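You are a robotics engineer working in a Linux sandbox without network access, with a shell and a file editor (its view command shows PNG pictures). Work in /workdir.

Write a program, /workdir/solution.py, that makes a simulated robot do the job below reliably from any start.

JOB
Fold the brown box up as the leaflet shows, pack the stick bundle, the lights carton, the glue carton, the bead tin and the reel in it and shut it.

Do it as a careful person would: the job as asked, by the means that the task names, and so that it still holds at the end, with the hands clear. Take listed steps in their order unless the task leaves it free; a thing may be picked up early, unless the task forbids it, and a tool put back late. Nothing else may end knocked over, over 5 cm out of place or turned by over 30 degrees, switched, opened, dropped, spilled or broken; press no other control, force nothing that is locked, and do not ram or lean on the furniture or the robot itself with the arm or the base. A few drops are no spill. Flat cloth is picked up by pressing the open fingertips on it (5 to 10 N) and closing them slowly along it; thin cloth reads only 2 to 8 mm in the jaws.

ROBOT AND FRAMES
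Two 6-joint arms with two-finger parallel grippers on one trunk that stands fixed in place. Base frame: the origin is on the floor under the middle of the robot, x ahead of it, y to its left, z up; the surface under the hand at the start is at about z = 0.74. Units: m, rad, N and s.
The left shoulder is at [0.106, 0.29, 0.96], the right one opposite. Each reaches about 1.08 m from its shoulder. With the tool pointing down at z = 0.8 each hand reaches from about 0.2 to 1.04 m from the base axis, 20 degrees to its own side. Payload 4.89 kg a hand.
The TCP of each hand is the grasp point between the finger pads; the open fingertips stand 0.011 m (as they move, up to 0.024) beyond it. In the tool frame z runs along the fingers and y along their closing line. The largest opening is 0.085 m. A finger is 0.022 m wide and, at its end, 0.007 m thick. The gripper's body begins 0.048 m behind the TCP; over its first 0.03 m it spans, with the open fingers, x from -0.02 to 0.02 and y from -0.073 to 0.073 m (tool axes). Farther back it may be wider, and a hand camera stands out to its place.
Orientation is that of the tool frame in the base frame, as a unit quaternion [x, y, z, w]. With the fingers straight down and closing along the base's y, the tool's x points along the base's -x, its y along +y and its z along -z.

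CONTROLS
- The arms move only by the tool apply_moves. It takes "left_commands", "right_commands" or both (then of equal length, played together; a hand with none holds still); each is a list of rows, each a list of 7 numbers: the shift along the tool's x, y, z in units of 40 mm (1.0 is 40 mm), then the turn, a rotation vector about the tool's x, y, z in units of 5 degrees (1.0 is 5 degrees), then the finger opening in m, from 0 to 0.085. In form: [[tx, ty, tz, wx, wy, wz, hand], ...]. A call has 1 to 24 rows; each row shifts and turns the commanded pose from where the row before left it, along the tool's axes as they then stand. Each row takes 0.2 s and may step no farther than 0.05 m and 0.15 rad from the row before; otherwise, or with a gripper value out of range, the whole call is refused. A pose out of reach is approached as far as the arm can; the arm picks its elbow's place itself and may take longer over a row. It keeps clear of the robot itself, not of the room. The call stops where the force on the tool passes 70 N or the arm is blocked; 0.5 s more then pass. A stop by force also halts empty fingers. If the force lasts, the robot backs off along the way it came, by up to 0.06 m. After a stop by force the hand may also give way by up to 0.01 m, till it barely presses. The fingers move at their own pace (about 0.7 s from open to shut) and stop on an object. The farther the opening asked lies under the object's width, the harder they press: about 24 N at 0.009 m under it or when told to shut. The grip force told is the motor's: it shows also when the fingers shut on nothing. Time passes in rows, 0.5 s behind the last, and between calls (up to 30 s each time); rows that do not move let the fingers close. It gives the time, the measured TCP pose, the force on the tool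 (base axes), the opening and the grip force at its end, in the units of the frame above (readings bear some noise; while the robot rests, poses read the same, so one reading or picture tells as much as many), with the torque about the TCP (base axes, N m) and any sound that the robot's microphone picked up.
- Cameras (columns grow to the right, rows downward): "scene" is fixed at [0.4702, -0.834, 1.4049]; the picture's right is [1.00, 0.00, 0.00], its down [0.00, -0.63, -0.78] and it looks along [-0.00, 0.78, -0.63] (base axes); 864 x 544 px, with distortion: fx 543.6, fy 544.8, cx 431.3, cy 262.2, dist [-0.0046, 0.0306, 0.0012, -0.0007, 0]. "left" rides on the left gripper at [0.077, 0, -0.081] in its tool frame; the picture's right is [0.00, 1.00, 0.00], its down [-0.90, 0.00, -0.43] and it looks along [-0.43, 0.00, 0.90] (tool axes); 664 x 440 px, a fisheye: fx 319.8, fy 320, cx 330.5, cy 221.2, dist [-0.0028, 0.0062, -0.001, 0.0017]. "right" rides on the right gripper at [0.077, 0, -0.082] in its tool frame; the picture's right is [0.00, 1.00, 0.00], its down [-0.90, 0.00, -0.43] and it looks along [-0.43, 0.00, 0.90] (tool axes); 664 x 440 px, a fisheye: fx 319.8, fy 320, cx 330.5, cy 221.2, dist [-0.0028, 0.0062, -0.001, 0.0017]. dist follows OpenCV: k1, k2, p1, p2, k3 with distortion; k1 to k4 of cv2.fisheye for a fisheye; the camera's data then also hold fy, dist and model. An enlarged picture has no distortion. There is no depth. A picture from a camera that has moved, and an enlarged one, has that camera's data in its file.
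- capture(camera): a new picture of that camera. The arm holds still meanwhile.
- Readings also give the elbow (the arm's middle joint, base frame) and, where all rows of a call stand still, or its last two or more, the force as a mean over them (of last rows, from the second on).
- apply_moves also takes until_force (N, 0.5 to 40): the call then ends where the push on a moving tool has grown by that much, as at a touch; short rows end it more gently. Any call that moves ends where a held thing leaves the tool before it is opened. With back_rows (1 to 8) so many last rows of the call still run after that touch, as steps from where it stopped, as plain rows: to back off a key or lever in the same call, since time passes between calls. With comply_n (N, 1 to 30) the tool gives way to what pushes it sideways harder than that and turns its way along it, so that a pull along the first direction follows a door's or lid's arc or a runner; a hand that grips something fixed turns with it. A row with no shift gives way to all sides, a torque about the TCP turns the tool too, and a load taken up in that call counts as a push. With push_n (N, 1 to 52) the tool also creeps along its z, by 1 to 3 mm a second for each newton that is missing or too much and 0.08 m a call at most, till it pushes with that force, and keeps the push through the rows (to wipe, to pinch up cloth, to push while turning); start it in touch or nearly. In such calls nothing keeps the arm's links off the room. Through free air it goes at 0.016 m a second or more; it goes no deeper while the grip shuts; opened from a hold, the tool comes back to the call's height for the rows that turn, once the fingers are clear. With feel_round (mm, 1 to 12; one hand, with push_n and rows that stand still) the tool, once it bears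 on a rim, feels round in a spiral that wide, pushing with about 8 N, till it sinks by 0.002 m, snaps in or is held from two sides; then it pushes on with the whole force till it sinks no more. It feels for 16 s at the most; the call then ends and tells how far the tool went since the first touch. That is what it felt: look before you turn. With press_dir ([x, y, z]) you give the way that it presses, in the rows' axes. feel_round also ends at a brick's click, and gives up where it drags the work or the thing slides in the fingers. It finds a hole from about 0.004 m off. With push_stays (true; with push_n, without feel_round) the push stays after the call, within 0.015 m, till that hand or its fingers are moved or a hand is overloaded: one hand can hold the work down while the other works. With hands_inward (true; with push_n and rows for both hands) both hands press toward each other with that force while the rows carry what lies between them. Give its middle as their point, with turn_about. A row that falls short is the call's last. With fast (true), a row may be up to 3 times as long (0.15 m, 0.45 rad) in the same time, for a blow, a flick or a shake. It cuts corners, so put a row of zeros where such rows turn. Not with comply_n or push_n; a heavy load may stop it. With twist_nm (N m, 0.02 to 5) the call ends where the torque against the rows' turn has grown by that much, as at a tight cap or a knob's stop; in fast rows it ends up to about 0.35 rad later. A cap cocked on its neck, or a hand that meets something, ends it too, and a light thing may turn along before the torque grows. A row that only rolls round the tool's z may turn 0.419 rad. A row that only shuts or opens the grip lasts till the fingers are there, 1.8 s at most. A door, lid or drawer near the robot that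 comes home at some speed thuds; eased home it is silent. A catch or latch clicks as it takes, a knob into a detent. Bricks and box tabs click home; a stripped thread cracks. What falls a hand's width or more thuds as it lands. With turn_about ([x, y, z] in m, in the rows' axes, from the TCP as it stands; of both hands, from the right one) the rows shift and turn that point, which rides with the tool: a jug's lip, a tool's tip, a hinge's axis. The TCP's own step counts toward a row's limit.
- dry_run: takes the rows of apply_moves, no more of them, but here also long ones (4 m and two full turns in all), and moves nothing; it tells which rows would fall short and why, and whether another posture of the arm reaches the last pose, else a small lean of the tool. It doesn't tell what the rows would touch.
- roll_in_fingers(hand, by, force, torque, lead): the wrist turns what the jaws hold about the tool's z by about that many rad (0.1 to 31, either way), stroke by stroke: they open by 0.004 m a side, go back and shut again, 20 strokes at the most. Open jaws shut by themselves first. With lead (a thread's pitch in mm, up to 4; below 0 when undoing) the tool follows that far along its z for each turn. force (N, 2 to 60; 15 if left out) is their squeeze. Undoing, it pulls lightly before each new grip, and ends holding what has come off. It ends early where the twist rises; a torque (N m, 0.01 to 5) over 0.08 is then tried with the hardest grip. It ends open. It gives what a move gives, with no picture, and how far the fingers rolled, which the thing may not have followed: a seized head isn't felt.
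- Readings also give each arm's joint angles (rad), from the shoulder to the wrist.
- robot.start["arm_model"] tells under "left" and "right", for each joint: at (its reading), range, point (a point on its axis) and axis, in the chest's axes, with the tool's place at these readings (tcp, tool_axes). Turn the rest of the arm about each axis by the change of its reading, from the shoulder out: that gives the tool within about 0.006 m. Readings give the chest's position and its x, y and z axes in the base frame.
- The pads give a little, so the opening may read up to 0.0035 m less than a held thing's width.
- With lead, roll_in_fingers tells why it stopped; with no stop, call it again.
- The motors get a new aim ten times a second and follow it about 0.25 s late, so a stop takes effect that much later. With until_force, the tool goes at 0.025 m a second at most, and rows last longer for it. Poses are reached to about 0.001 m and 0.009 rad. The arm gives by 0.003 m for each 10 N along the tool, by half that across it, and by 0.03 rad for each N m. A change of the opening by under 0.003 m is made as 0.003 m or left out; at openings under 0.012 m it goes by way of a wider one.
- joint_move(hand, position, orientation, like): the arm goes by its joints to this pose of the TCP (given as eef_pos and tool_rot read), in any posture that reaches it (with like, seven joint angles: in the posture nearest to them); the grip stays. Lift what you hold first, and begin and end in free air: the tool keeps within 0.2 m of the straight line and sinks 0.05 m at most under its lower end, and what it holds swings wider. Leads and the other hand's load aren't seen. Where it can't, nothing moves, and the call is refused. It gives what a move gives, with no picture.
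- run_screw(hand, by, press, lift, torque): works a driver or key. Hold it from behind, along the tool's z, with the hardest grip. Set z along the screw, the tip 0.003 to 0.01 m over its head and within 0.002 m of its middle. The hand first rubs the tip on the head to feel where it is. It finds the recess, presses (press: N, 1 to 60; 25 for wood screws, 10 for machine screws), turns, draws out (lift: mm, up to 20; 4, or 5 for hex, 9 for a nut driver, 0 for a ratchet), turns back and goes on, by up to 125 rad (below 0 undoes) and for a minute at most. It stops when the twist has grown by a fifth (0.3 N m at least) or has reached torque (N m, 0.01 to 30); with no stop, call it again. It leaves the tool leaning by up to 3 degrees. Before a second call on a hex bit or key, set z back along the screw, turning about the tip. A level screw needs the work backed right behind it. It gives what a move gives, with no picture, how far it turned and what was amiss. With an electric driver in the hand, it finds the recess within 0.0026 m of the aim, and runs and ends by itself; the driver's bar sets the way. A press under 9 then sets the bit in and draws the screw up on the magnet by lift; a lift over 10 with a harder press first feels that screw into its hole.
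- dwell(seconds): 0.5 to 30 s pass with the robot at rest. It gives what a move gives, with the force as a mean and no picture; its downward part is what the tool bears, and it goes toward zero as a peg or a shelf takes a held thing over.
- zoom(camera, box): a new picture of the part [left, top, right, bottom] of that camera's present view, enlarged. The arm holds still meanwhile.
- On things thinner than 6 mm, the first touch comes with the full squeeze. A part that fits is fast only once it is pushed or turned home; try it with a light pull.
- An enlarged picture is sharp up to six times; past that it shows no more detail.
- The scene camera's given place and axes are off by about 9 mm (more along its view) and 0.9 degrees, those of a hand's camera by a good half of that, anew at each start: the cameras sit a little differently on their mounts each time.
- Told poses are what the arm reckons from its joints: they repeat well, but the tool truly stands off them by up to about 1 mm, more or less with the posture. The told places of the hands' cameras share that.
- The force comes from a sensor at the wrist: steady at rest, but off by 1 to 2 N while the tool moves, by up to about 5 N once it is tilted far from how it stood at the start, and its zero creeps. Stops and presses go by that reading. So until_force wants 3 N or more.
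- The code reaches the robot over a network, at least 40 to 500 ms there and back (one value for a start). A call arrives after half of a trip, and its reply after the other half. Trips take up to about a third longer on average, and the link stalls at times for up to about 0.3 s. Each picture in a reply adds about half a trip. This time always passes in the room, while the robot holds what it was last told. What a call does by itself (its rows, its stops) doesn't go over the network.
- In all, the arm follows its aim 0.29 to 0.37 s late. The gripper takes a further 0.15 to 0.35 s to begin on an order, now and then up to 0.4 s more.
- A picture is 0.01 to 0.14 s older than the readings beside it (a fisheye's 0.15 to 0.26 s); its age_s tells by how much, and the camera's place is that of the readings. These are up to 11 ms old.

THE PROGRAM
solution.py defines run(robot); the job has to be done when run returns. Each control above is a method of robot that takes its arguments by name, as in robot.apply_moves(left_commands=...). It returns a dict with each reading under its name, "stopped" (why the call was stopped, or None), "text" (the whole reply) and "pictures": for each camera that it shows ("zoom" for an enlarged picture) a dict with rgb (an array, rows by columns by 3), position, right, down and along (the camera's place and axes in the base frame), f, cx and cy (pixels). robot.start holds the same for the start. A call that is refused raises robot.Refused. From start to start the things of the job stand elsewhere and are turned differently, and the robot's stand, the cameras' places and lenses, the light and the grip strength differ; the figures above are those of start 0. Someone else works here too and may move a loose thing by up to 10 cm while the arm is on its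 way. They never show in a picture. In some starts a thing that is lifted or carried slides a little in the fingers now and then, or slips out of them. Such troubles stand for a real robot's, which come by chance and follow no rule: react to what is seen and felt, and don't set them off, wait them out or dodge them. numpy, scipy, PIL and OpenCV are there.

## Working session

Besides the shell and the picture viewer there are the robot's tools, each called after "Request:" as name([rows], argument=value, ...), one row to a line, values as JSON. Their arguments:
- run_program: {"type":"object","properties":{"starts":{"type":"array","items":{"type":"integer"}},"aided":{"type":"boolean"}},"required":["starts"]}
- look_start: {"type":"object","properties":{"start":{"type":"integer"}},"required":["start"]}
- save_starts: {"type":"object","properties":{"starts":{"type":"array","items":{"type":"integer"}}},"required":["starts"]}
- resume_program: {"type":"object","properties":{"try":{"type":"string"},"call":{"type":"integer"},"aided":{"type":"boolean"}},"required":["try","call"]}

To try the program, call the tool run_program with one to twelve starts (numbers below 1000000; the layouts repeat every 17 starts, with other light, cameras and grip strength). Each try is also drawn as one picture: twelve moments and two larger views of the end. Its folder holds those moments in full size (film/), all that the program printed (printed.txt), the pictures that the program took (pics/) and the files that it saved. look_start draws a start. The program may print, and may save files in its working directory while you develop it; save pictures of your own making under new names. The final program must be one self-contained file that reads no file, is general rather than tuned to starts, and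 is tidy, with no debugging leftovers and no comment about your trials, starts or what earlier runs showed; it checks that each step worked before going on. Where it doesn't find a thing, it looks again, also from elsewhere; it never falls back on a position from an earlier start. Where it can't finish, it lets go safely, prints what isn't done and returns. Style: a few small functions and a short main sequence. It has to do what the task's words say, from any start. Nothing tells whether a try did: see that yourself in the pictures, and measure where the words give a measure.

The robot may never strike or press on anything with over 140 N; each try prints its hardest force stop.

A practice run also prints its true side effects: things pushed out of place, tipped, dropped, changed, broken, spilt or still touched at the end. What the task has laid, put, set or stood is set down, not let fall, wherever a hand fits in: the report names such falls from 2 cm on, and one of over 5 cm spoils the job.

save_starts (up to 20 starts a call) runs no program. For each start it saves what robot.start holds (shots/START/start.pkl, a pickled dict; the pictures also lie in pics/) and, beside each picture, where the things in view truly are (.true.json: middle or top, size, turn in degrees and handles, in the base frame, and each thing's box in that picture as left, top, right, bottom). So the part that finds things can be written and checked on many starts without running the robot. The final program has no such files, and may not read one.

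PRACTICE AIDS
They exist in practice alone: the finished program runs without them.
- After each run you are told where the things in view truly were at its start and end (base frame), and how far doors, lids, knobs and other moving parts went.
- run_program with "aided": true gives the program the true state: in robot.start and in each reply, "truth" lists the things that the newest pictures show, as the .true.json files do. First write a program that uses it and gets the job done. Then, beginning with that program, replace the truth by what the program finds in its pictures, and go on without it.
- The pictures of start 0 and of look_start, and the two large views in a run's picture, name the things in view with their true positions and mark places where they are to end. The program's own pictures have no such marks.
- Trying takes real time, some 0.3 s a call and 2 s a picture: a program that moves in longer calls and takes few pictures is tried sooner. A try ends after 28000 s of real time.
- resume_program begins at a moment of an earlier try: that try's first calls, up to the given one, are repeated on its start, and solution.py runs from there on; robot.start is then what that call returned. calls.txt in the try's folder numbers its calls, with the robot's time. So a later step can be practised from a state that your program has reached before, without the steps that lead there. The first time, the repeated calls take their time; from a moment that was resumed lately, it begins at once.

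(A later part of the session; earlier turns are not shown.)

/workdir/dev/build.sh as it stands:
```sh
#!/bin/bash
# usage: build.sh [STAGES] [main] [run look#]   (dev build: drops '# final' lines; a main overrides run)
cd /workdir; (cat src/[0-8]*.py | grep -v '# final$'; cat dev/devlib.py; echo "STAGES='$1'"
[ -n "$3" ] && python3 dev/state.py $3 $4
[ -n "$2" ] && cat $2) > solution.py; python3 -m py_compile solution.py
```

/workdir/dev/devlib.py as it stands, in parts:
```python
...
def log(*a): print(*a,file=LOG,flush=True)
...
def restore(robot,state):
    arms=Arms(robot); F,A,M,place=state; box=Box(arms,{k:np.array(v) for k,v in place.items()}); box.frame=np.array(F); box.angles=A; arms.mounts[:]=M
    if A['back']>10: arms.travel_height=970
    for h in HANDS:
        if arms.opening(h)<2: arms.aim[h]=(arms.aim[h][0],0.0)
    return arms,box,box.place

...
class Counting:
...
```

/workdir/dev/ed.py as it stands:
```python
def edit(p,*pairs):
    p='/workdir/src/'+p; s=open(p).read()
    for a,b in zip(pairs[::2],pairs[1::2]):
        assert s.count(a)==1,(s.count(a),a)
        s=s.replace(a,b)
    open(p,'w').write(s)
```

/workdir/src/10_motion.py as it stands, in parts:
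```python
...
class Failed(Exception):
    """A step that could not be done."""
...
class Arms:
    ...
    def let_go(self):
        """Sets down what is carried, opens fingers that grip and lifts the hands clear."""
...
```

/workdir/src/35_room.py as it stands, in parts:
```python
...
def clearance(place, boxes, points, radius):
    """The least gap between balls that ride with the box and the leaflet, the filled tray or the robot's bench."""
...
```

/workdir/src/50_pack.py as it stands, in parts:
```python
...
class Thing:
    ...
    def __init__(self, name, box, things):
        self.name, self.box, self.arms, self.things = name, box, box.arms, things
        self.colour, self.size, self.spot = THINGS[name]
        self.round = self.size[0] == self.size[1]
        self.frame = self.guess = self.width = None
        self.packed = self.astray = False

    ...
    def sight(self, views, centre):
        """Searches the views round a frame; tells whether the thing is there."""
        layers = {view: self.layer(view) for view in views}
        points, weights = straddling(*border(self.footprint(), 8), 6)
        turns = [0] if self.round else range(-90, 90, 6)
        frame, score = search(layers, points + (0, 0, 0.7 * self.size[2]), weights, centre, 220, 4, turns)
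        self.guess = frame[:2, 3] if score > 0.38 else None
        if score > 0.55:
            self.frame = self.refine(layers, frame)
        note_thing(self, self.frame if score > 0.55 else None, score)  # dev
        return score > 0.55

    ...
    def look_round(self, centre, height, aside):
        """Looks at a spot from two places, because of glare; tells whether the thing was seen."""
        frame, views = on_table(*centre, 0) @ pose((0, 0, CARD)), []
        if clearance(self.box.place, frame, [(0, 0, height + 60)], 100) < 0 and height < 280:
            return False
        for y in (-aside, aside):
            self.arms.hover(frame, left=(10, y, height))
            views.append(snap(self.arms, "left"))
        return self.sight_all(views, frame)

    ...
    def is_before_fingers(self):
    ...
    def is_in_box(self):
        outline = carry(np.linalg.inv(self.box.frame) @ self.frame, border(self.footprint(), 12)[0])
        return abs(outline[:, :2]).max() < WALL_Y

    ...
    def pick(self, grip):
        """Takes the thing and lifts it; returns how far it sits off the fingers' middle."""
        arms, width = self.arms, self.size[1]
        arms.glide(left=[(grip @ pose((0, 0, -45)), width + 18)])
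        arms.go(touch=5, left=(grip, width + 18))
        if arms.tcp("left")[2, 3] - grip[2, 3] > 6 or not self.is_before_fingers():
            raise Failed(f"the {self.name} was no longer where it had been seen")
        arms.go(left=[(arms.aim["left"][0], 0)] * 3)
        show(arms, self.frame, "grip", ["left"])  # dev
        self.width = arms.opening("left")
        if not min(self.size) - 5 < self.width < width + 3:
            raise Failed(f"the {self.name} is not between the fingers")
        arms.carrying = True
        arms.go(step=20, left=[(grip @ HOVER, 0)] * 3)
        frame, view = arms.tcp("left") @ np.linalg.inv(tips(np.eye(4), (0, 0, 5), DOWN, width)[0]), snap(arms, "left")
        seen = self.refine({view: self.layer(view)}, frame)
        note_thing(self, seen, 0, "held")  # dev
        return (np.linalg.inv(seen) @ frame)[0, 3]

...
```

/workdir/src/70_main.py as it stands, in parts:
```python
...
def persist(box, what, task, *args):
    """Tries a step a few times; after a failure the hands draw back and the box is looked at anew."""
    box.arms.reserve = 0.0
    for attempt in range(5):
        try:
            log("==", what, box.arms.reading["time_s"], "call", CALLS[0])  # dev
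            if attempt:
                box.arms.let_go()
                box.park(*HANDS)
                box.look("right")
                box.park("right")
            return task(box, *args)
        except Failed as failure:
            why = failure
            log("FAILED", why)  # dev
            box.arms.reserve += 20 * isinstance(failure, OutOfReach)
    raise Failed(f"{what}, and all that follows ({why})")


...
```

Request:
run_program(starts=[119,212,216,217], aided=true)

```text
start 119: the program ran to its end; ended at 1284 s after 558 calls; force stops 0; side effects: stick bundle was let fall 5 cm into its place; picture: runs/070_start119/film.png
truly, at the start (base frame, m): brown box middle [0.443, -0.121, 0.741], turned 157.0 degrees; stick bundle middle [0.672, 0.264, 0.754], turned -102.0 degrees; brown box inside top [0.443, -0.123, 0.743], turned 157.0 degrees; lights carton middle [0.602, 0.279, 0.754], turned -102.0 degrees; glue carton middle [0.537, 0.292, 0.753], turned -102.0 degrees; bead tin middle [0.48, 0.347, 0.753], turned -102.0 degrees; reel middle [0.463, 0.265, 0.754], turned -102.0 degrees; brown box left front ear middle [0.586, -0.06, 0.741], turned to -0.0 degrees (shut 90.0, open 0.0); brown box wall top middle [0.498, 0.009, 0.741], turned to -0.0 degrees (shut 90.0, open 0.0); brown box inner wall middle [0.51, 0.035, 0.741], turned to -0.0 degrees (shut 90.0, open 0.0); brown box front wall middle [0.487, -0.018, 0.741], turned to -0.0 degrees (shut 90.0, open 0.0); brown box leaflet middle [0.786, -0.112, 0.873], turned -75.0 degrees; brown box left side middle [0.542, -0.163, 0.741], turned to -0.0 degrees (shut 90.0, open 0.0); brown box right front ear middle [0.389, 0.024, 0.741], turned to -0.0 degrees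 (shut 90.0, open 0.0); brown box right side middle [0.345, -0.08, 0.741], turned to -0.0 degrees (shut 90.0, open 0.0); green picking tray middle [0.574, 0.285, 0.745], turned -102.0 degrees
truly, at the end (base frame, m): brown box middle [0.539, -0.091, 0.741], turned 157.0 degrees; stick bundle middle [0.55, -0.058, 0.753], turned 179.0 degrees; brown box inside top [0.539, -0.092, 0.743], turned 157.0 degrees; lights carton middle [0.602, 0.279, 0.754], turned -102.0 degrees; glue carton middle [0.537, 0.292, 0.753], turned -102.0 degrees; reel middle [0.463, 0.265, 0.754], turned -102.0 degrees; brown box lid flap middle [0.439, -0.329, 0.888], turned to 55.7 degrees (shut 90.0, open 0.0); brown box wall top middle [0.572, -0.014, 0.792], turned to 92.8 degrees (shut 90.0, open 0.0); brown box inner wall middle [0.57, -0.017, 0.767], turned to 86.4 degrees (shut 90.0, open 0.0); brown box front wall middle [0.573, -0.01, 0.767], turned to 89.5 degrees (shut 90.0, open 0.0); brown box left front ear middle [0.62, -0.034, 0.767], turned to 89.6 degrees (shut 90.0, open 0.0); brown box right front ear middle [0.524, 0.007, 0.767], turned to 89.6 degrees (shut 90.0, open 0.0); brown box right lid wing middle [0.398, -0.232, 0.838], turned to 93.7 degrees (shut 90.0, open 0.0); brown box left side middle [0.615, -0.122, 0.767], turned to 89.5 degrees (shut 90.0, open 0.0); brown box right side middle [0.464, -0.059, 0.767], turned to 89.5 degrees (shut 90.0, open 0.0); brown box lid middle [0.464, -0.269, 0.82], turned to -0.6 degrees (shut 90.0, open 0.0)
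truly, parts that move: brown box left front ear turns from 90 (shut) to 0 (open) degrees: -0 at the start, -15.8 to 146.2 on the way, 89.6 at the end; brown box wall top turns from 90 (shut) to 0 (open) degrees: -0 at the start, -0 to 95.1 on the way, 92.8 at the end; brown box inner wall turns from 90 (shut) to 0 (open) degrees: -0 at the start, -0 to 120.3 on the way, 86.4 at the end; brown box front wall turns from 90 (shut) to 0 (open) degrees: -0 at the start, -0 to 92.7 on the way, 89.5 at the end; brown box left side turns from 90 (shut) to 0 (open) degrees: -0 at the start, -0 to 141.9 on the way, 89.5 at the end; brown box right front ear turns from 90 (shut) to 0 (open) degrees: -0 at the start, -11.5 to 146.5 on the way, 89.6 at the end; brown box right side turns from 90 (shut) to 0 (open) degrees: -0 at the start, -0 to 140.2 on the way, 89.5 at the end; brown box lid flap turns from 90 (shut) to 0 (open) degrees: 0 at the start, 0 to 95.8 on the way, 55.7 at the end
Not done: packing the stick bundle, and all that follows (the stick bundle was no longer where it had been seen)

start 212: the program crashed; ended at 1040 s after 413 calls; force stops 1, the hardest at 70 N; side effects: none; picture: runs/070_start212/film.png
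truly, at the start (base frame, m): brown box middle [0.409, -0.099, 0.741], turned 174.0 degrees; stick bundle middle [0.314, 0.197, 0.754], turned 103.0 degrees; brown box inside top [0.409, -0.101, 0.743], turned 174.0 degrees; lights carton middle [0.384, 0.213, 0.754], turned 103.0 degrees; glue carton middle [0.448, 0.228, 0.753], turned 103.0 degrees; bead tin middle [0.523, 0.202, 0.753], turned 103.0 degrees; reel middle [0.504, 0.284, 0.754], turned 103.0 degrees; brown box leaflet middle [0.75, -0.083, 0.873], turned -78.0 degrees; green picking tray middle [0.411, 0.219, 0.745], turned 103.0 degrees; brown box left side middle [0.516, -0.11, 0.741], turned to -0.0 degrees (shut 90.0, open 0.0); brown box left back ear middle [0.504, -0.221, 0.741], turned to 0.0 degrees (shut 90.0, open 0.0); brown box left front ear middle [0.527, 0.002, 0.741], turned to -0.0 degrees (shut 90.0, open 0.0); brown box back wall middle [0.398, -0.211, 0.741], turned to -0.0 degrees (shut 90.0, open 0.0); brown box front wall middle [0.421, 0.013, 0.741], turned to -0.0 degrees (shut 90.0, open 0.0); brown box left lid wing middle [0.483, -0.33, 0.741], turned to 0.0 degrees (shut 90.0, open 0.0); brown box wall top middle [0.423, 0.041, 0.741], turned to -0.0 degrees (shut 90.0, open 0.0)
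truly, at the end (base frame, m): brown box middle [0.503, -0.099, 0.741], turned 172.0 degrees; stick bundle middle [0.328, 0.17, 0.754], turned 102.0 degrees; brown box inside top [0.503, -0.101, 0.743], turned 172.0 degrees; lights carton middle [0.384, 0.213, 0.754], turned 103.0 degrees; glue carton middle [0.448, 0.228, 0.753], turned 103.0 degrees; bead tin middle [0.523, 0.202, 0.753], turned 103.0 degrees; reel middle [0.504, 0.284, 0.754], turned 103.0 degrees; green picking tray middle [0.411, 0.219, 0.745], turned 103.0 degrees; brown box lid flap middle [0.465, -0.376, 0.861], turned to 56.1 degrees (shut 90.0, open 0.0); brown box right lid wing middle [0.401, -0.285, 0.822], turned to 94.3 degrees (shut 90.0, open 0.0); brown box lid middle [0.475, -0.301, 0.803], turned to -1.1 degrees (shut 90.0, open 0.0); brown box left lid wing middle [0.551, -0.306, 0.822], turned to 94.5 degrees (shut 90.0, open 0.0); brown box right front ear middle [0.462, -0.009, 0.767], turned to 89.6 degrees (shut 90.0, open 0.0); brown box front wall middle [0.515, -0.013, 0.767], turned to 89.5 degrees (shut 90.0, open 0.0); brown box wall top middle [0.514, -0.016, 0.792], turned to 92.6 degrees (shut 90.0, open 0.0); brown box inner wall middle [0.514, -0.02, 0.767], turned to 86.6 degrees (shut 90.0, open 0.0)
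truly, parts that move: brown box left side turns from 90 (shut) to 0 (open) degrees: -0 at the start, -0 to 140.9 on the way, 89.5 at the end; brown box left back ear turns from 90 (shut) to 0 (open) degrees: 0 at the start, -13.1 to 146.5 on the way, 86.7 at the end; brown box left front ear turns from 90 (shut) to 0 (open) degrees: -0 at the start, -13.1 to 147.5 on the way, 89.6 at the end; brown box back wall turns from 90 (shut) to 0 (open) degrees: -0 at the start, -0 to 90.5 on the way, 28.2 at the end; brown box front wall turns from 90 (shut) to 0 (open) degrees: -0 at the start, -0 to 92.5 on the way, 89.5 at the end; brown box left lid wing turns from 90 (shut) to 0 (open) degrees: 0 at the start, 0 to 158.1 on the way, 94.5 at the end; brown box wall top turns from 90 (shut) to 0 (open) degrees: -0 at the start, -0 to 94.8 on the way, 92.6 at the end; brown box lid flap turns from 90 (shut) to 0 (open) degrees: 0 at the start, 0 to 96.4 on the way, 56.1 at the end
Traceback (most recent call last):
  File "solution.py", line 1185, in pack
    thing.packed = thing.put(thing.pick(grip))
                             ~~~~~~~~~~^^^^^^
  File "solution.py", line 1138, in pick
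    raise Failed(f"the {self.name} was no longer where it had been seen")
<run_path>.Failed: the stick bundle was no longer where it had been seen

During handling of the above exception, another exception occurred:

Traceback (most recent call last):
  File "solution.py", line 1302, in run
    fold_pack_and_shut(arms)
    ~~~~~~~~~~~~~~~~~~^^^^^^
  File "solution.py", line 1294, in fold_pack_and_shut
    persist(box, f"packing the {thing.name}", pack, thing)
    ~~~~~~~^^^^^^^^^^^^^^^^^^^^^^^^^^^^^^^^^^^^^^^^^^^^^^^
  File "solution.py", line 1267, in persist
    return task(box, *args)
  File "solution.py", line 1190, in pack
    box.arms.carrying &= thing.is_held()
                         ~~~~~~~~~~~~~^^
  File "solution.py", line 1152, in is_held
    return abs(self.arms.opening("left") - self.width) < 6
               ~~~~~~~~~~~~~~~~~~~~~~~~~~^~~~~~~~~~~~
TypeError: unsupported operand type(s) for -: 'float' and 'NoneType'

start 216: the program crashed; ended at 1352 s after 523 calls; force stops 0; side effects: kit sticks was dropped, not set down; stick bundle was let fall 7 cm into its place; picture: runs/070_start216/film.png
truly, at the start (base frame, m): brown box middle [0.393, -0.272, 0.741], turned -159.0 degrees; stick bundle middle [0.462, 0.218, 0.754], turned -24.0 degrees; brown box inside top [0.393, -0.274, 0.743], turned -159.0 degrees; lights carton middle [0.433, 0.152, 0.754], turned -24.0 degrees; glue carton middle [0.406, 0.092, 0.753], turned -24.0 degrees; bead tin middle [0.34, 0.048, 0.753], turned -24.0 degrees; reel middle [0.416, 0.014, 0.754], turned -24.0 degrees; brown box left lid wing middle [0.561, -0.447, 0.741], turned to 0.0 degrees (shut 90.0, open 0.0); green picking tray middle [0.421, 0.127, 0.745], turned -24.0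 degrees; brown box left back ear middle [0.532, -0.34, 0.741], turned to 0.0 degrees (shut 90.0, open 0.0); brown box leaflet middle [0.756, -0.169, 0.873], turned -93.0 degrees; brown box lid middle [0.469, -0.478, 0.741], turned to 0.0 degrees (shut 90.0, open 0.0); brown box lid flap middle [0.505, -0.574, 0.741], turned to 0.0 degrees (shut 90.0, open 0.0); brown box back wall middle [0.432, -0.378, 0.741], turned to -0.0 degrees (shut 90.0, open 0.0); brown box left side middle [0.493, -0.235, 0.741], turned to -0.0 degrees (shut 90.0, open 0.0); brown box right lid wing middle [0.38, -0.515, 0.741], turned to 0.0 degrees (shut 90.0, open 0.0)
truly, at the end (base frame, m): brown box middle [0.497, -0.252, 0.741], turned -167.0 degrees; stick bundle middle [0.513, -0.309, 0.753], turned 14.0 degrees; brown box inside top [0.498, -0.254, 0.743], turned -167.0 degrees; lights carton middle [0.449, -0.251, 0.753], turned -77.0 degrees; glue carton middle [0.513, -0.229, 0.752], turned 14.0 degrees; bead tin middle [0.429, 0.076, 0.753], turned -40.0 degrees; reel middle [0.416, 0.014, 0.754], turned -24.0 degrees; green picking tray middle [0.421, 0.127, 0.745], turned -24.0 degrees; brown box lid flap middle [0.557, -0.5, 0.893], turned to 56.5 degrees (shut 90.0, open 0.0); brown box right lid wing middle [0.467, -0.447, 0.839], turned to 95.0 degrees (shut 90.0, open 0.0); brown box lid middle [0.542, -0.439, 0.822], turned to 1.9 degrees (shut 90.0, open 0.0); brown box left lid wing middle [0.614, -0.412, 0.839], turned to 93.7 degrees (shut 90.0, open 0.0); brown box right front ear middle [0.427, -0.183, 0.767], turned to 89.6 degrees (shut 90.0, open 0.0); brown box front wall middle [0.477, -0.167, 0.767], turned to 89.5 degrees (shut 90.0, open 0.0); brown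 box wall top middle [0.478, -0.171, 0.792], turned to 92.7 degrees (shut 90.0, open 0.0); brown box inner wall middle [0.479, -0.174, 0.767], turned to 86.5 degrees (shut 90.0, open 0.0)
truly, parts that move: brown box left lid wing turns from 90 (shut) to 0 (open) degrees: 0 at the start, 0 to 156.8 on the way, 93.7 at the end; brown box left back ear turns from 90 (shut) to 0 (open) degrees: 0 at the start, -12.7 to 147.1 on the way, 87 at the end; brown box lid turns from 90 (shut) to 0 (open) degrees: 0 at the start, -0.2 to 15.7 on the way, 1.9 at the end; brown box lid flap turns from 90 (shut) to 0 (open) degrees: 0 at the start, 0 to 97.2 on the way, 56.5 at the end; brown box back wall turns from 90 (shut) to 0 (open) degrees: -0 at the start, -0.1 to 40.5 on the way, 36.1 at the end; brown box left side turns from 90 (shut) to 0 (open) degrees: -0 at the start, -0 to 140.7 on the way, 89.5 at the end; brown box right lid wing turns from 90 (shut) to 0 (open) degrees: 0 at the start, 0 to 158.7 on the way, 95 at the end; brown box inner wall turns from 90 (shut) to 0 (open) degrees: -0 at the start, -0 to 111.2 on the way, 86.5 at the end
Traceback (most recent call last):
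  File "solution.py", line 1185, in pack
    thing.packed = thing.put(thing.pick(grip))
                             ~~~~~~~~~~^^^^^^
  File "solution.py", line 1138, in pick
    raise Failed(f"the {self.name} was no longer where it had been seen")
<run_path>.Failed: the bead tin was no longer where it had been seen

During handling of the above exception, another exception occurred:

Traceback (most recent call last):
  File "solution.py", line 1302, in run
    fold_pack_and_shut(arms)
    ~~~~~~~~~~~~~~~~~~^^^^^^
  File "solution.py", line 1294, in fold_pack_and_shut
    persist(box, f"packing the {thing.name}", pack, thing)
    ~~~~~~~^^^^^^^^^^^^^^^^^^^^^^^^^^^^^^^^^^^^^^^^^^^^^^^
  File "solution.py", line 1267, in persist
    return task(box, *args)
  File "solution.py", line 1190, in pack
    box.arms.carrying &= thing.is_held()
                         ~~~~~~~~~~~~~^^
  File "solution.py", line 1152, in is_held
    return abs(self.arms.opening("left") - self.width) < 6
               ~~~~~~~~~~~~~~~~~~~~~~~~~~^~~~~~~~~~~~
TypeError: unsupported operand type(s) for -: 'float' and 'NoneType'

start 217: the program ran to its end; ended at 1895 s after 842 calls; force stops 0; side effects: stick bundle was let fall 2 cm into its place; picture: runs/070_start217/film.png
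truly, at the start (base frame, m): brown box middle [0.442, -0.114, 0.741], turned 154.0 degrees; stick bundle middle [0.438, 0.361, 0.754], turned -2.0 degrees; brown box inside top [0.441, -0.115, 0.743], turned 154.0 degrees; lights carton middle [0.435, 0.289, 0.754], turned -2.0 degrees; glue carton middle [0.433, 0.223, 0.753], turned -2.0 degrees; bead tin middle [0.389, 0.157, 0.753], turned -2.0 degrees; reel middle [0.473, 0.155, 0.754], turned -2.0 degrees; brown box leaflet middle [0.73, -0.014, 0.873], turned -84.0 degrees; brown box left side middle [0.538, -0.161, 0.741], turned to -0.0 degrees (shut 90.0, open 0.0); brown box left front ear middle [0.588, -0.061, 0.741], turned to -0.0 degrees (shut 90.0, open 0.0); brown box left back ear middle [0.488, -0.262, 0.741], turned to 0.0 degrees (shut 90.0, open 0.0); brown box front wall middle [0.492, -0.013, 0.741], turned to -0.0 degrees (shut 90.0, open 0.0); brown box wall top middle [0.505, 0.013, 0.741], turned to -0.0 degrees (shut 90.0, open 0.0); brown box inner wall middle [0.517, 0.038, 0.741], turned to -0.0 degrees (shut 90.0, open 0.0); brown box back wall middle [0.392, -0.215, 0.741], turned to -0.0 degrees (shut 90.0, open 0.0); green picking tray middle [0.434, 0.261, 0.745], turned -2.0 degrees
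truly, at the end (base frame, m): brown box middle [0.516, -0.06, 0.741], turned 166.0 degrees; stick bundle middle [0.483, 0.016, 0.803], turned -13.0 degrees; brown box inside top [0.516, -0.061, 0.743], turned 166.0 degrees; lights carton middle [0.435, 0.289, 0.754], turned -2.0 degrees; glue carton middle [0.433, 0.223, 0.753], turned -2.0 degrees; bead tin middle [0.389, 0.157, 0.753], turned -2.0 degrees; reel middle [0.473, 0.155, 0.754], turned -2.0 degrees; brown box lid flap middle [0.455, -0.311, 0.888], turned to 56.7 degrees (shut 90.0, open 0.0); brown box right lid wing middle [0.399, -0.222, 0.837], turned to 93.9 degrees (shut 90.0, open 0.0); brown box lid middle [0.47, -0.248, 0.819], turned to 1.5 degrees (shut 90.0, open 0.0); brown box left lid wing middle [0.546, -0.257, 0.837], turned to 92.6 degrees (shut 90.0, open 0.0); brown box wall top middle [0.536, 0.022, 0.792], turned to 92.9 degrees (shut 90.0, open 0.0); brown box right front ear middle [0.485, 0.034, 0.767], turned to 89.6 degrees (shut 90.0, open 0.0); brown box front wall middle [0.536, 0.025, 0.767], turned to 89.5 degrees (shut 90.0, open 0.0); green picking tray middle [0.434, 0.261, 0.745], turned -2.0 degrees; brown box inner wall middle [0.535, 0.018, 0.767], turned to 86.3 degrees (shut 90.0, open 0.0)
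truly, parts that move: brown box left side turns from 90 (shut) to 0 (open) degrees: -0 at the start, -0 to 140.6 on the way, 89.5 at the end; brown box left front ear turns from 90 (shut) to 0 (open) degrees: -0 at the start, -12.4 to 145.7 on the way, 89.6 at the end; brown box left back ear turns from 90 (shut) to 0 (open) degrees: 0 at the start, -12.4 to 145.3 on the way, 85.9 at the end; brown box front wall turns from 90 (shut) to 0 (open) degrees: -0 at the start, -0 to 92.8 on the way, 89.5 at the end; brown box wall top turns from 90 (shut) to 0 (open) degrees: -0 at the start, -0 to 95.5 on the way, 92.9 at the end; brown box inner wall turns from 90 (shut) to 0 (open) degrees: -0 at the start, -0 to 121.7 on the way, 86.3 at the end; brown box back wall turns from 90 (shut) to 0 (open) degrees: -0 at the start, -0 to 90.5 on the way, 34.9 at the end; brown box lid flap turns from 90 (shut) to 0 (open) degrees: 0 at the start, 0 to 97.4 on the way, 56.7 at the end
Not done: packing the stick bundle, and all that follows (the stick bundle was not to be seen)
```

```bash
cd /workdir; python3 - <<'E'
exec(open('/workdir/dev/ed.py').read())
edit('50_pack.py','''        self.frame = self.guess = self.width = None
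        self.packed = self.astray = False''','''        self.frame, self.guess, self.width = None, None, 0.0
        self.packed = self.astray = False''')
E
for s in 119 217 216; do echo "# $s"; sed -n '/packing the stick/,$p' runs/070_start$s/log.txt | grep -v -E 'other#|look#|as much as|^==' | sed 's/stick bundle//; s/in box frame (array//; s/(array.*//' | cut -c1-100 | head -$([ $s = 216 ] && echo 14 || echo 26); done
```

```text
# 119
  see#44  0.80 672,264,78 err 0.4,0.6,-1.0 yaw -0 tilt 0
  see#45  1.00 671,263,78 err -1.0,1.1,-1.0 yaw 0 tilt 0
  at#46  1.00 671,263,78 err -1.0,1.3,-1.0 yaw 0 tilt 0
  grip | l tip=[0.2 0.2 5.2] F=[-0.9  0.2  0.2] w=33.1 
  held#47  0.00 669,263,79 err -1.1,1.9,-0.0 yaw -0 tilt 0
DROP  0.79 ([-2.3, 32.9, 13. ]), 0)
FAILED dropped (harness)
  not seen #51  0.40 
  not seen #53  0.40 
  see#55  0.91 543,-58,-2 err -6.1,0.4,-0.0 yaw -1 tilt 0
  see#56  0.84 552,-59,-1 err 2.6,0.0,-0.0 yaw -0 tilt 0
  at#57  0.89 552,-56,-23 err 1.4,3.6,-0.0 yaw -22 tilt 0
FAILED the  was no longer where it had been seen
  not seen #60  0.41 
  not seen #62  0.42 
  see#64  0.90 543,-58,-2 err -5.7,0.7,-0.0 yaw -1 tilt 0
  see#65  0.84 552,-59,-1 err 2.9,0.4,-0.0 yaw -0 tilt 0
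  at#66  0.87 550,-59,-4 err 1.1,0.2,-0.0 yaw -3 tilt 0
  grip | l tip=[ 0.1 -0.3  7.1] F=[-0.4  0.2 -0.4] w=33.1 
STOP stopped in row 6 (left hand): the held thing left the tool; the commanded pose is now the measu
FAILED a move was stopped: stopped in row 6 (left hand): the held thing left the tool; the commanded
  not seen #69  0.38 
  not seen #71  0.42 
  see#73  0.87 544,-57,-2 err -5.7,1.2,-0.0 yaw -1 tilt 0
  see#74  0.86 553,-57,-1 err 2.8,0.8,-0.0 yaw 0 tilt 0
  at#75  0.89 550,-51,-25 err -2.8,6.0,-0.0 yaw -24 tilt 0
# 217
  see#48  0.98 436,362,-2 err -1.8,0.5,-1.0 yaw 0 tilt 0
  see#49  0.77 436,360,-2 err -1.9,-0.8,-1.0 yaw 0 tilt 0
  at#50  1.00 436,361,-2 err -1.7,-0.4,-1.0 yaw 0 tilt 0
  grip | l tip=[-0.6  0.5  4.5] F=[0.6 0.  1.9] w=33.2 
  held#51  0.00 437,360,-2 err 0.2,-0.2,-1.8 yaw 0 tilt 0
DROP  0.71 ([-48.7,  66.4,  63. ]), 2)
FAILED dropped (harness)
  not seen #55  0.42 
  not seen #57  0.46 
  not seen #59  0.46 
  not seen #61  0.42 
  not seen #63  0.38 
  not seen #65  0.45 
  not seen #67  0.48 
  not seen #69  0.45 
  not seen #71  0.38 
  not seen #73  0.40 
  not seen #75  0.43 
  not seen #77  0.42 
  not seen #79  0.44 
FAILED the  was not to be seen
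  not seen #82  0.42 
  not seen #84  0.42 
  not seen #86  0.46 
  not seen #88  0.41 
  not seen #90  0.40 
# 216
  see#46  0.76 463,219,-24 err -0.1,1.4,-1.0 yaw -0 tilt 0
  see#47  0.86 463,219,-24 err 0.2,0.9,-1.0 yaw -0 tilt 0
  at#48  1.00 463,219,-24 err 0.6,0.9,-1.0 yaw -0 tilt 0
  grip | l tip=[ 0.4 -0.6  5.4] F=[-0.3 -0.3  0.7] w=33.3 
  held#49  0.00 463,219,-24 err 0.8,1.5,-0.1 yaw 0 tilt 0
DROP  1.00 ([  1.7, -60.6,  13. ]), 0)
FAILED dropped (harness)
  not seen #53  0.40 
  not seen #55  0.43 
  see#57  0.66 508,-315,17 err -6.5,-4.3,-0.0 yaw 3 tilt 0
  see#58  0.65 521,-307,12 err 8.7,-0.0,-0.0 yaw -2 tilt 0
  see#60 lights carton 0.73 434,153,65 err 1.4,-0.1,-1.0 yaw -1 tilt 0
  see#61 lights carton 0.68 434,153,67 err 1.3,-0.1,-1.0 yaw 1 tilt 0
  at#62 lights carton 0.92 434,154,66 err 1.8,-0.0,-1.0 yaw -0 tilt 0
```

```bash
cd /workdir; python3 - <<'E'
exec(open('/workdir/dev/ed.py').read())
edit('50_pack.py','''or not self.is_before_fingers():''','''or not (self.is_in_box() or self.is_before_fingers()):''')
edit('70_main.py','for attempt in range(5):','for attempt in range(7):')
E
cat dev/x7.py; ls dev/x*.py; ls runs | grep -E '^06[3-7]'; for d in runs/06[5-7]*; do echo $d; grep -v look# $d/log.txt | head -12 | cut -c1-170; done
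```

```text
def dslide(box, by, depth=3.2, step=8, touch=15, back=False, lean=0, yaw=0, push=None):
    arms=box.arms
    spots = {"left": (0, 15, CARD), "right": (0, -235, CARD)}
    def W(h,f): return tips(f,np.add(spots[h],(0,0,(6.5 if yaw else 11)*abs(sin(lean)))),leaned(0,lean,yaw*-SIDES[h]),0) if lean else within_reach(h,f,spots[h])
    press_down(arms, depth, **{h: W(h, box.frame) for h in spots}); F0=[np.round(arms.force(h)) for h in spots]
    start=box.frame; goal=start@pose((by,0,0))
    t=arms.go(step=step, touch=touch, **{h: shifted(W(h, goal), (0, 0, -depth)) for h in spots})
    FF=[np.round(arms.force(h)) for h in spots]; went=[round(float(np.linalg.norm(arms.tcp(h)[:2,3]-W(h,start)[0][:2,3]))) for h in spots]
    arms.go(step=10, **{h: shifted(arms.aim[h], (0, 0, 20)) for h in spots})
    box.park(*spots); box.look("right")
    if not back: log('>>',dict(depth=depth,lean=lean,yaw=yaw,touch=touch),'TOUCH' if t else 'free',F0,FF,went,[round(float(np.linalg.norm(carry(box.frame,s)-carry(start,s)))) for s in spots.values()])
def run(robot):
    robot=Counting(robot); arms,box,_=restore(robot,STATE)
    box.park(*HANDS); box.look('right'); box.park('right'); home=box.frame
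    for how in [dict(lean=15),dict(lean=22),dict(lean=30),dict(lean=15,yaw=90),dict(lean=25,yaw=90),dict(lean=22,depth=5),dict(lean=22)]:
        try: dslide(box,50,**how)
        except Failed as e: log('>>',how,e); box.park(*HANDS)
        off=(np.linalg.inv(home)@box.frame)[0,3]
        if off>8: dslide(box,-off*1.3,touch=None,back=True)
dev/x1.py
dev/x2.py
dev/x3.py
dev/x4.py
dev/x5.py
dev/x6.py
dev/x7.py
dev/x8.py
dev/x9.py
063_start211
064_start211
065_start211
066_start211
067_start211
runs/065_start211
STOP stopped in row 10 (right hand): the force on the tool changed by as much as was asked; the commanded pose now lies on the row's line, as far along as 
>> {'depth': 3.2, 'step': 1, 'touch': 15} TOUCH [array([-2.,  2.,  7.]), array([-2., -1.,  7.])] [array([0., 1., 5.]), array([-0., -1.,  4.])] [8, 8] [6, 7]
STOP stopped in row 3 (left hand): the force on the tool changed by as much as was asked; the commanded pose now lies on the row's line, as far along as th
>> {'depth': 3.2, 'step': 2, 'touch': 15} TOUCH [array([-1.,  2.,  7.]), array([-2., -1.,  9.])] [array([1., 1., 7.]), array([ 3., -1.,  6.])] [3, 3] [2, 2]
STOP stopped in row 4 (left hand): the force on the tool changed by as much as was asked; the commanded pose now lies on the row's line, as far along as th
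>> {'depth': 3.2, 'step': 3, 'touch': 15} TOUCH [array([-1.,  2.,  7.]), array([-2.,  0.,  9.])] [array([1., 1., 5.]), array([ 2., -1.,  4.])] [7, 7] [5, 6]
STOP stopped in row 3 (right hand): the force on the tool changed by as much as was asked; the commanded pose now lies on the row's line, as far along as t
>> {'depth': 3.2, 'step': 4, 'touch': 15} TOUCH [array([-2.,  3.,  7.]), array([-2.,  1.,  9.])] [array([0., 1., 0.]), array([ 2., -1.,  4.])] [3, 4] [3, 3]
STOP stopped in row 17 (right hand): the force on the tool changed by as much as was asked; the commanded pose now lies on the row's line, as far along as 
>> {'depth': 1.5, 'step': 2, 'touch': 15} TOUCH [array([-1.,  1.,  2.]), array([-1., -0.,  3.])] [array([-1.,  1.,  0.]), array([ 1., -0.,  4.])] [29, 29] [14, 14]
STOP stopped in row 3 (right hand): the force on the tool changed by as much as was asked; the commanded pose now lies on the row's line, as far along as t
>> {'depth': 1.5, 'step': 3, 'touch': 15} TOUCH [array([-1.,  1.,  2.]), array([-1.,  0.,  4.])] [array([0., 1., 4.]), array([ 0., -0.,  2.])] [2, 3] [0, 0]
runs/066_start211
STOP stopped in row 6 (left hand): the force on the tool changed by as much as was asked; the commanded pose now lies on the row's line, as far along as th
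PROBE
>> (50, 0, 0) [20.  -3.1] -0.7
>> (-50, 0, 0) [-34.1  -0.7] 1.9
STOP stopped in row 2 (left hand): the force on the tool changed by as much as was asked; the commanded pose now lies on the row's line, as far along as th
PROBE
STOP stopped in row 2 (left hand): the force on the tool changed by as much as was asked; the commanded pose now lies on the row's line, as far along as th
PROBE
>> (30, 8, 15) [11.9  0.6] -0.5
>> (-20, 0, -15) [-49.    2.9] 2.6
STOP stopped in row 2 (left hand): the force on the tool changed by as much as was asked; the commanded pose now lies on the row's line, as far along as th
PROBE
runs/067_start211
STOP stopped in row 2 (left hand): the force on the tool changed by as much as was asked; the commanded pose now lies on the row's line, as far along as th
>> {'depth': 3.2, 'lean': 15, 'yaw': 0, 'touch': 15} TOUCH [array([-2.,  2.,  8.]), array([-2., -1.,  8.])] [array([-0.,  0., -1.]), array([1., 2., 4.])] [3, 4] [4, 4]
STOP stopped in row 2 (right hand): the force on the tool changed by as much as was asked; the commanded pose now lies on the row's line, as far along as t
>> {'depth': 3.2, 'lean': 22, 'yaw': 0, 'touch': 15} TOUCH [array([-2.,  2.,  8.]), array([-3.,  0., 10.])] [array([2., 1., 4.]), array([ 1., -0.,  5.])] [5, 5] [4, 4]
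STOP stopped in row 3 (right hand): the force on the tool changed by as much as was asked; the commanded pose now lies on the row's line, as far along as t
>> {'depth': 3.2, 'lean': 30, 'yaw': 0, 'touch': 15} TOUCH [array([-1.,  2.,  7.]), array([-3., -0.,  8.])] [array([2., 0., 5.]), array([0., 1., 4.])] [12, 11] [8, 8]
STOP stopped in row 6 (right hand): the force on the tool changed by as much as was asked; the commanded pose now lies on the row's line, as far along as t
>> {'depth': 3.2, 'lean': 15, 'yaw': 90, 'touch': 15} TOUCH [array([-0.,  1.,  5.]), array([-1.,  0.,  5.])] [array([ 2., -0.,  4.]), array([1., 0., 4.])] [34, 34] [24, 2
STOP stopped in row 5 (right hand): the force on the tool changed by as much as was asked; the commanded pose now lies on the row's line, as far along as t
>> {'depth': 3.2, 'lean': 25, 'yaw': 90, 'touch': 15} TOUCH [array([-1.,  2.,  3.]), array([-2., -1.,  4.])] [array([2., 2., 3.]), array([ 0., -0.,  2.])] [24, 23] [14, 1
STOP stopped in row 2 (right hand): the force on the tool changed by as much as was asked; the commanded pose now lies on the row's line, as far along as t
>> {'depth': 5, 'lean': 22, 'yaw': 0, 'touch': 15} TOUCH [array([-2.,  2., 11.]), array([-2., -0., 12.])] [array([-0.,  1.,  2.]), array([-1.,  1.,  1.])] [3, 3] [5, 5]
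```

```bash
cd /workdir; python3 - <<'E'
exec(open('/workdir/dev/ed.py').read())
edit('50_pack.py','''        if clearance(self.box.place, frame, [(0, 0, height + 60)], 100) < 0 and height < 280:
            return False
''','','''        self.guess = frame[:2, 3] if score > 0.38 else None
''','''        worth_a_look = score > 0.38 and clearance(self.box.place, frame, [(0, 0, 250)], 100) > 0
        self.guess = frame[:2, 3] if worth_a_look else None
''')
E
cat dev/state.py; for s in 213 215; do grep -B30 -A3 '== shutting' runs/069_start$s/log.txt | grep -E 'look#|==' | tail -3 | cut -c1-100; done; ls runs/069_start213/*.pkl | tail -3
cat > dev/x10.py <<'E'
# shut with a first attempt that is broken off
_trace=trace; HIT=[]
def trace(A,B,tag,*a):
    if tag==BREAK and not HIT: HIT.append(1); raise Failed('harness')
def run(robot):
    robot=Counting(robot); arms,box,_=restore(robot,STATE)
    try: persist(box,'shutting',shut)
    except Failed as e: log('END',e); arms.let_go()
E
```

```text
import sys,pickle,glob,os,numpy as np
d=sorted(glob.glob(f'/workdir/runs/{sys.argv[1]}*'),key=len)[0]
_,_,F,A,M=pickle.load(open(f'{d}/look{sys.argv[2]}.pkl','rb'))
if isinstance(M,dict): M=np.array([M['left'],M['right']])
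P=pickle.load(open(d+'/place.pkl','rb')) if os.path.exists(d+'/place.pkl') else {}
print('STATE=',(F.tolist(),{k:float(v) for k,v in A.items()},M.tolist(),{k:v.tolist() for k,v in P.items()}))
== shutting the lid 1543.4 call 566
  look#99l n=237 576,-241,-21.4 err -0.7,-0.4,-0.1 inner:90/86
  look#100r n=295 576,-240,-21.5 err -0.5,1.1,0.0 inner:90/86
== shutting the lid 1586.2 call 688
  look#96l n=147 640,-126,32.2 err -0.7,-0.4,0.2 
  look#97r n=142 638,-126,32.1 err -1.4,1.0,-0.1 
runs/069_start213/look99.pkl
runs/069_start213/place.pkl
runs/069_start213/truths.pkl
```

```bash
cd /workdir; (echo "BREAK='tucked'"; cat dev/x10.py) > /tmp/x.py; dev/build.sh "" /tmp/x.py 069_start213 99; sed -n '566,567p' runs/069_start213/calls.txt | cut -c1-100
```

```text
566 1543.4 s apply_moves
567 1545.0 s apply_moves
```

Request:
resume_program(try="069_start213", call=566, aided=true)

```text
start 213: the program ran to its end; ended at 2023 s after 169 calls; force stops 6, the hardest at 80 N; side effects: kit box lid is still touched; kit sticks was dropped, not set down; stick bundle was let fall 7 cm into its place; picture: runs/071_start213/film.png
truly, at the start (base frame, m): brown box middle [0.539, -0.273, 0.741], turned 158.0 degrees; stick bundle middle [0.581, 0.115, 0.754], turned -150.0 degrees; brown box inside top [0.538, -0.274, 0.743], turned 158.0 degrees; lights carton middle [0.546, 0.178, 0.754], turned -150.0 degrees; glue carton middle [0.513, 0.235, 0.753], turned -150.0 degrees; bead tin middle [0.516, 0.314, 0.753], turned -150.0 degrees; reel middle [0.443, 0.272, 0.754], turned -150.0 degrees; brown box inner wall middle [0.601, -0.115, 0.741], turned to -0.0 degrees (shut 90.0, open 0.0); brown box wall top middle [0.591, -0.141, 0.741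], turned to -0.0 degrees (shut 90.0, open 0.0); brown box front wall middle [0.58, -0.168, 0.741], turned to -0.0 degrees (shut 90.0, open 0.0); brown box right front ear middle [0.481, -0.129, 0.741], turned to -0.0 degrees (shut 90.0, open 0.0); brown box left front ear middle [0.68, -0.207, 0.741], turned to -0.0 degrees (shut 90.0, open 0.0); brown box right side middle [0.439, -0.233, 0.741], turned to -0.0 degrees (shut 90.0, open 0.0); green picking tray middle [0.532, 0.202, 0.745], turned -150.0 degrees; brown box leaflet middle [0.845, -0.184, 0.873], turned -86.0 degrees; brown box left side middle [0.638, -0.312, 0.741], turned to -0.0 degrees (shut 90.0, open 0.0)
truly, at the end (base frame, m): brown box middle [0.638, -0.052, 0.741], turned 159.0 degrees; stick bundle middle [0.62, -0.095, 0.753], turned 149.0 degrees; brown box inside top [0.638, -0.054, 0.743], turned 159.0 degrees; lights carton middle [0.601, -0.017, 0.753], turned -112.0 degrees; glue carton middle [0.666, -0.037, 0.752], turned 159.0 degrees; bead tin middle [0.656, -0.074, 0.752], turned 98.0 degrees; reel middle [0.68, -0.008, 0.753], turned 99.0 degrees; brown box lid flap middle [0.596, -0.16, 0.95], turned to 58.3 degrees (shut 90.0, open 0.0); brown box lid middle [0.591, -0.172, 0.857], turned to 45.9 degrees (shut 90.0, open 0.0); brown box left lid wing middle [0.669, -0.181, 0.861], turned to 94.5 degrees (shut 90.0, open 0.0); brown box right lid wing middle [0.528, -0.127, 0.861], turned to 94.2 degrees (shut 90.0, open 0.0); brown box wall top middle [0.668, 0.026, 0.793], turned to 87.8 degrees (shut 90.0, open 0.0); brown box inner wall middle [0.667, 0.022, 0.768], turned to 91.4 degrees (shut 90.0, open 0.0); brown box front wall middle [0.67, 0.029, 0.767], turned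 to 89.5 degrees (shut 90.0, open 0.0); brown box left back ear middle [0.656, -0.149, 0.766], turned to 87.9 degrees (shut 90.0, open 0.0); brown box back wall middle [0.6, -0.151, 0.758], turned to 41.2 degrees (shut 90.0, open 0.0)
truly, parts that move: brown box inner wall turns from 90 (shut) to 0 (open) degrees: -0 at the start, -0 to 113.1 on the way, 91.4 at the end; brown box wall top turns from 90 (shut) to 0 (open) degrees: -0 at the start, -0 to 94.8 on the way, 87.8 at the end; brown box front wall turns from 90 (shut) to 0 (open) degrees: -0 at the start, -0 to 92.7 on the way, 89.5 at the end; brown box right front ear turns from 90 (shut) to 0 (open) degrees: -0 at the start, -13.8 to 145.7 on the way, 90.9 at the end; brown box left front ear turns from 90 (shut) to 0 (open) degrees: -0 at the start, -11.6 to 145.7 on the way, 89.6 at the end; brown box right side turns from 90 (shut) to 0 (open) degrees: -0 at the start, -0 to 141.2 on the way, 91.3 at the end; brown box left side turns from 90 (shut) to 0 (open) degrees: -0 at the start, -0 to 140.2 on the way, 91.3 at the end; brown box lid flap turns from 90 (shut) to 0 (open) degrees: 0 at the start, 0 to 96.7 on the way, 58.3 at the end
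```

```bash
cd /workdir; cut -c1-130 runs/071_start213/log.txt | grep -v brace | head -30; ls runs/071_start213/film | head -3
```

```text
== shutting 1543.4 call 0
  look#1l n=235 576,-241,-21.4 err -0.6,-0.3,-0.1 inner:90/86
  look#2r n=280 576,-240,-21.6 err -0.3,0.9,-0.0 inner:90/86
FAILED harness
== shutting 1591.4 call 16
  look#3r n=73 543,-339,-17.0 err 6.0,-105.5,4.8 lid:50/38 inner:90/86
room finish -28 -> [ 524. -302.] -17 14
  look#4r n=136 554,-223,-23.7 err -0.2,0.1,0.2 flap:56/59 lid:50/29
  look#5l n=218 553,-223,-23.9 err -0.5,-0.0,0.0 flap:56/59 lid:50/29 inner:90/86
  look#6r n=233 554,-222,-24.0 err 0.2,0.9,-0.1 inner:90/86
STOP stopped in row 19 (right hand): the force on the tool passed its limit at 77 N (the readings are from after the stop); the co
FAILED a move was stopped: stopped in row 19 (right hand): the force on the tool passed its limit at 77 N (the readings are from a
== shutting 1691.7 call 52
  look#7r n=130 568,-196,-23.5 err 0.2,0.2,0.4 flap:56/59 lid:50/33
  look#8l n=237 568,-196,-23.9 err -0.3,-0.1,-0.1 flap:56/59 lid:50/33
  look#9r n=233 568,-195,-23.9 err -0.2,0.4,0.0 flap:56/59
STOP stopped in row 19 (right hand): the force on the tool passed its limit at 79 N (the readings are from after the stop); the co
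FAILED a move was stopped: stopped in row 19 (right hand): the force on the tool passed its limit at 79 N (the readings are from a
== shutting 1756.4 call 75
  look#10r n=112 581,-171,-23.3 err -0.0,-0.2,-0.2 flap:56/59 lid:50/33
  look#11l n=188 581,-171,-23.4 err 0.1,0.4,-0.3 flap:56/59 lid:50/33
  look#12r n=234 581,-170,-23.4 err -0.5,1.1,-0.1 flap:56/59
STOP stopped in row 19 (right hand): the force on the tool passed its limit at 80 N (the readings are from after the stop); the co
FAILED a move was stopped: stopped in row 19 (right hand): the force on the tool passed its limit at 80 N (the readings are from a
== shutting 1821.3 call 98
  look#13r n=120 596,-142,-23.2 err 0.3,0.1,0.2 lid:50/33
  look#14l n=200 596,-142,-23.6 err -0.2,0.0,-0.1 lid:50/33
  look#15r n=224 596,-141,-23.5 err -0.4,1.4,-0.0 
STOP stopped in row 19 (right hand): the force on the tool passed its limit at 79 N (the readings are from after the stop); the co
FAILED a move was stopped: stopped in row 19 (right hand): the force on the tool passed its limit at 79 N (the readings are from a
00_0s.png
01_48s.png
02_120s.png
```

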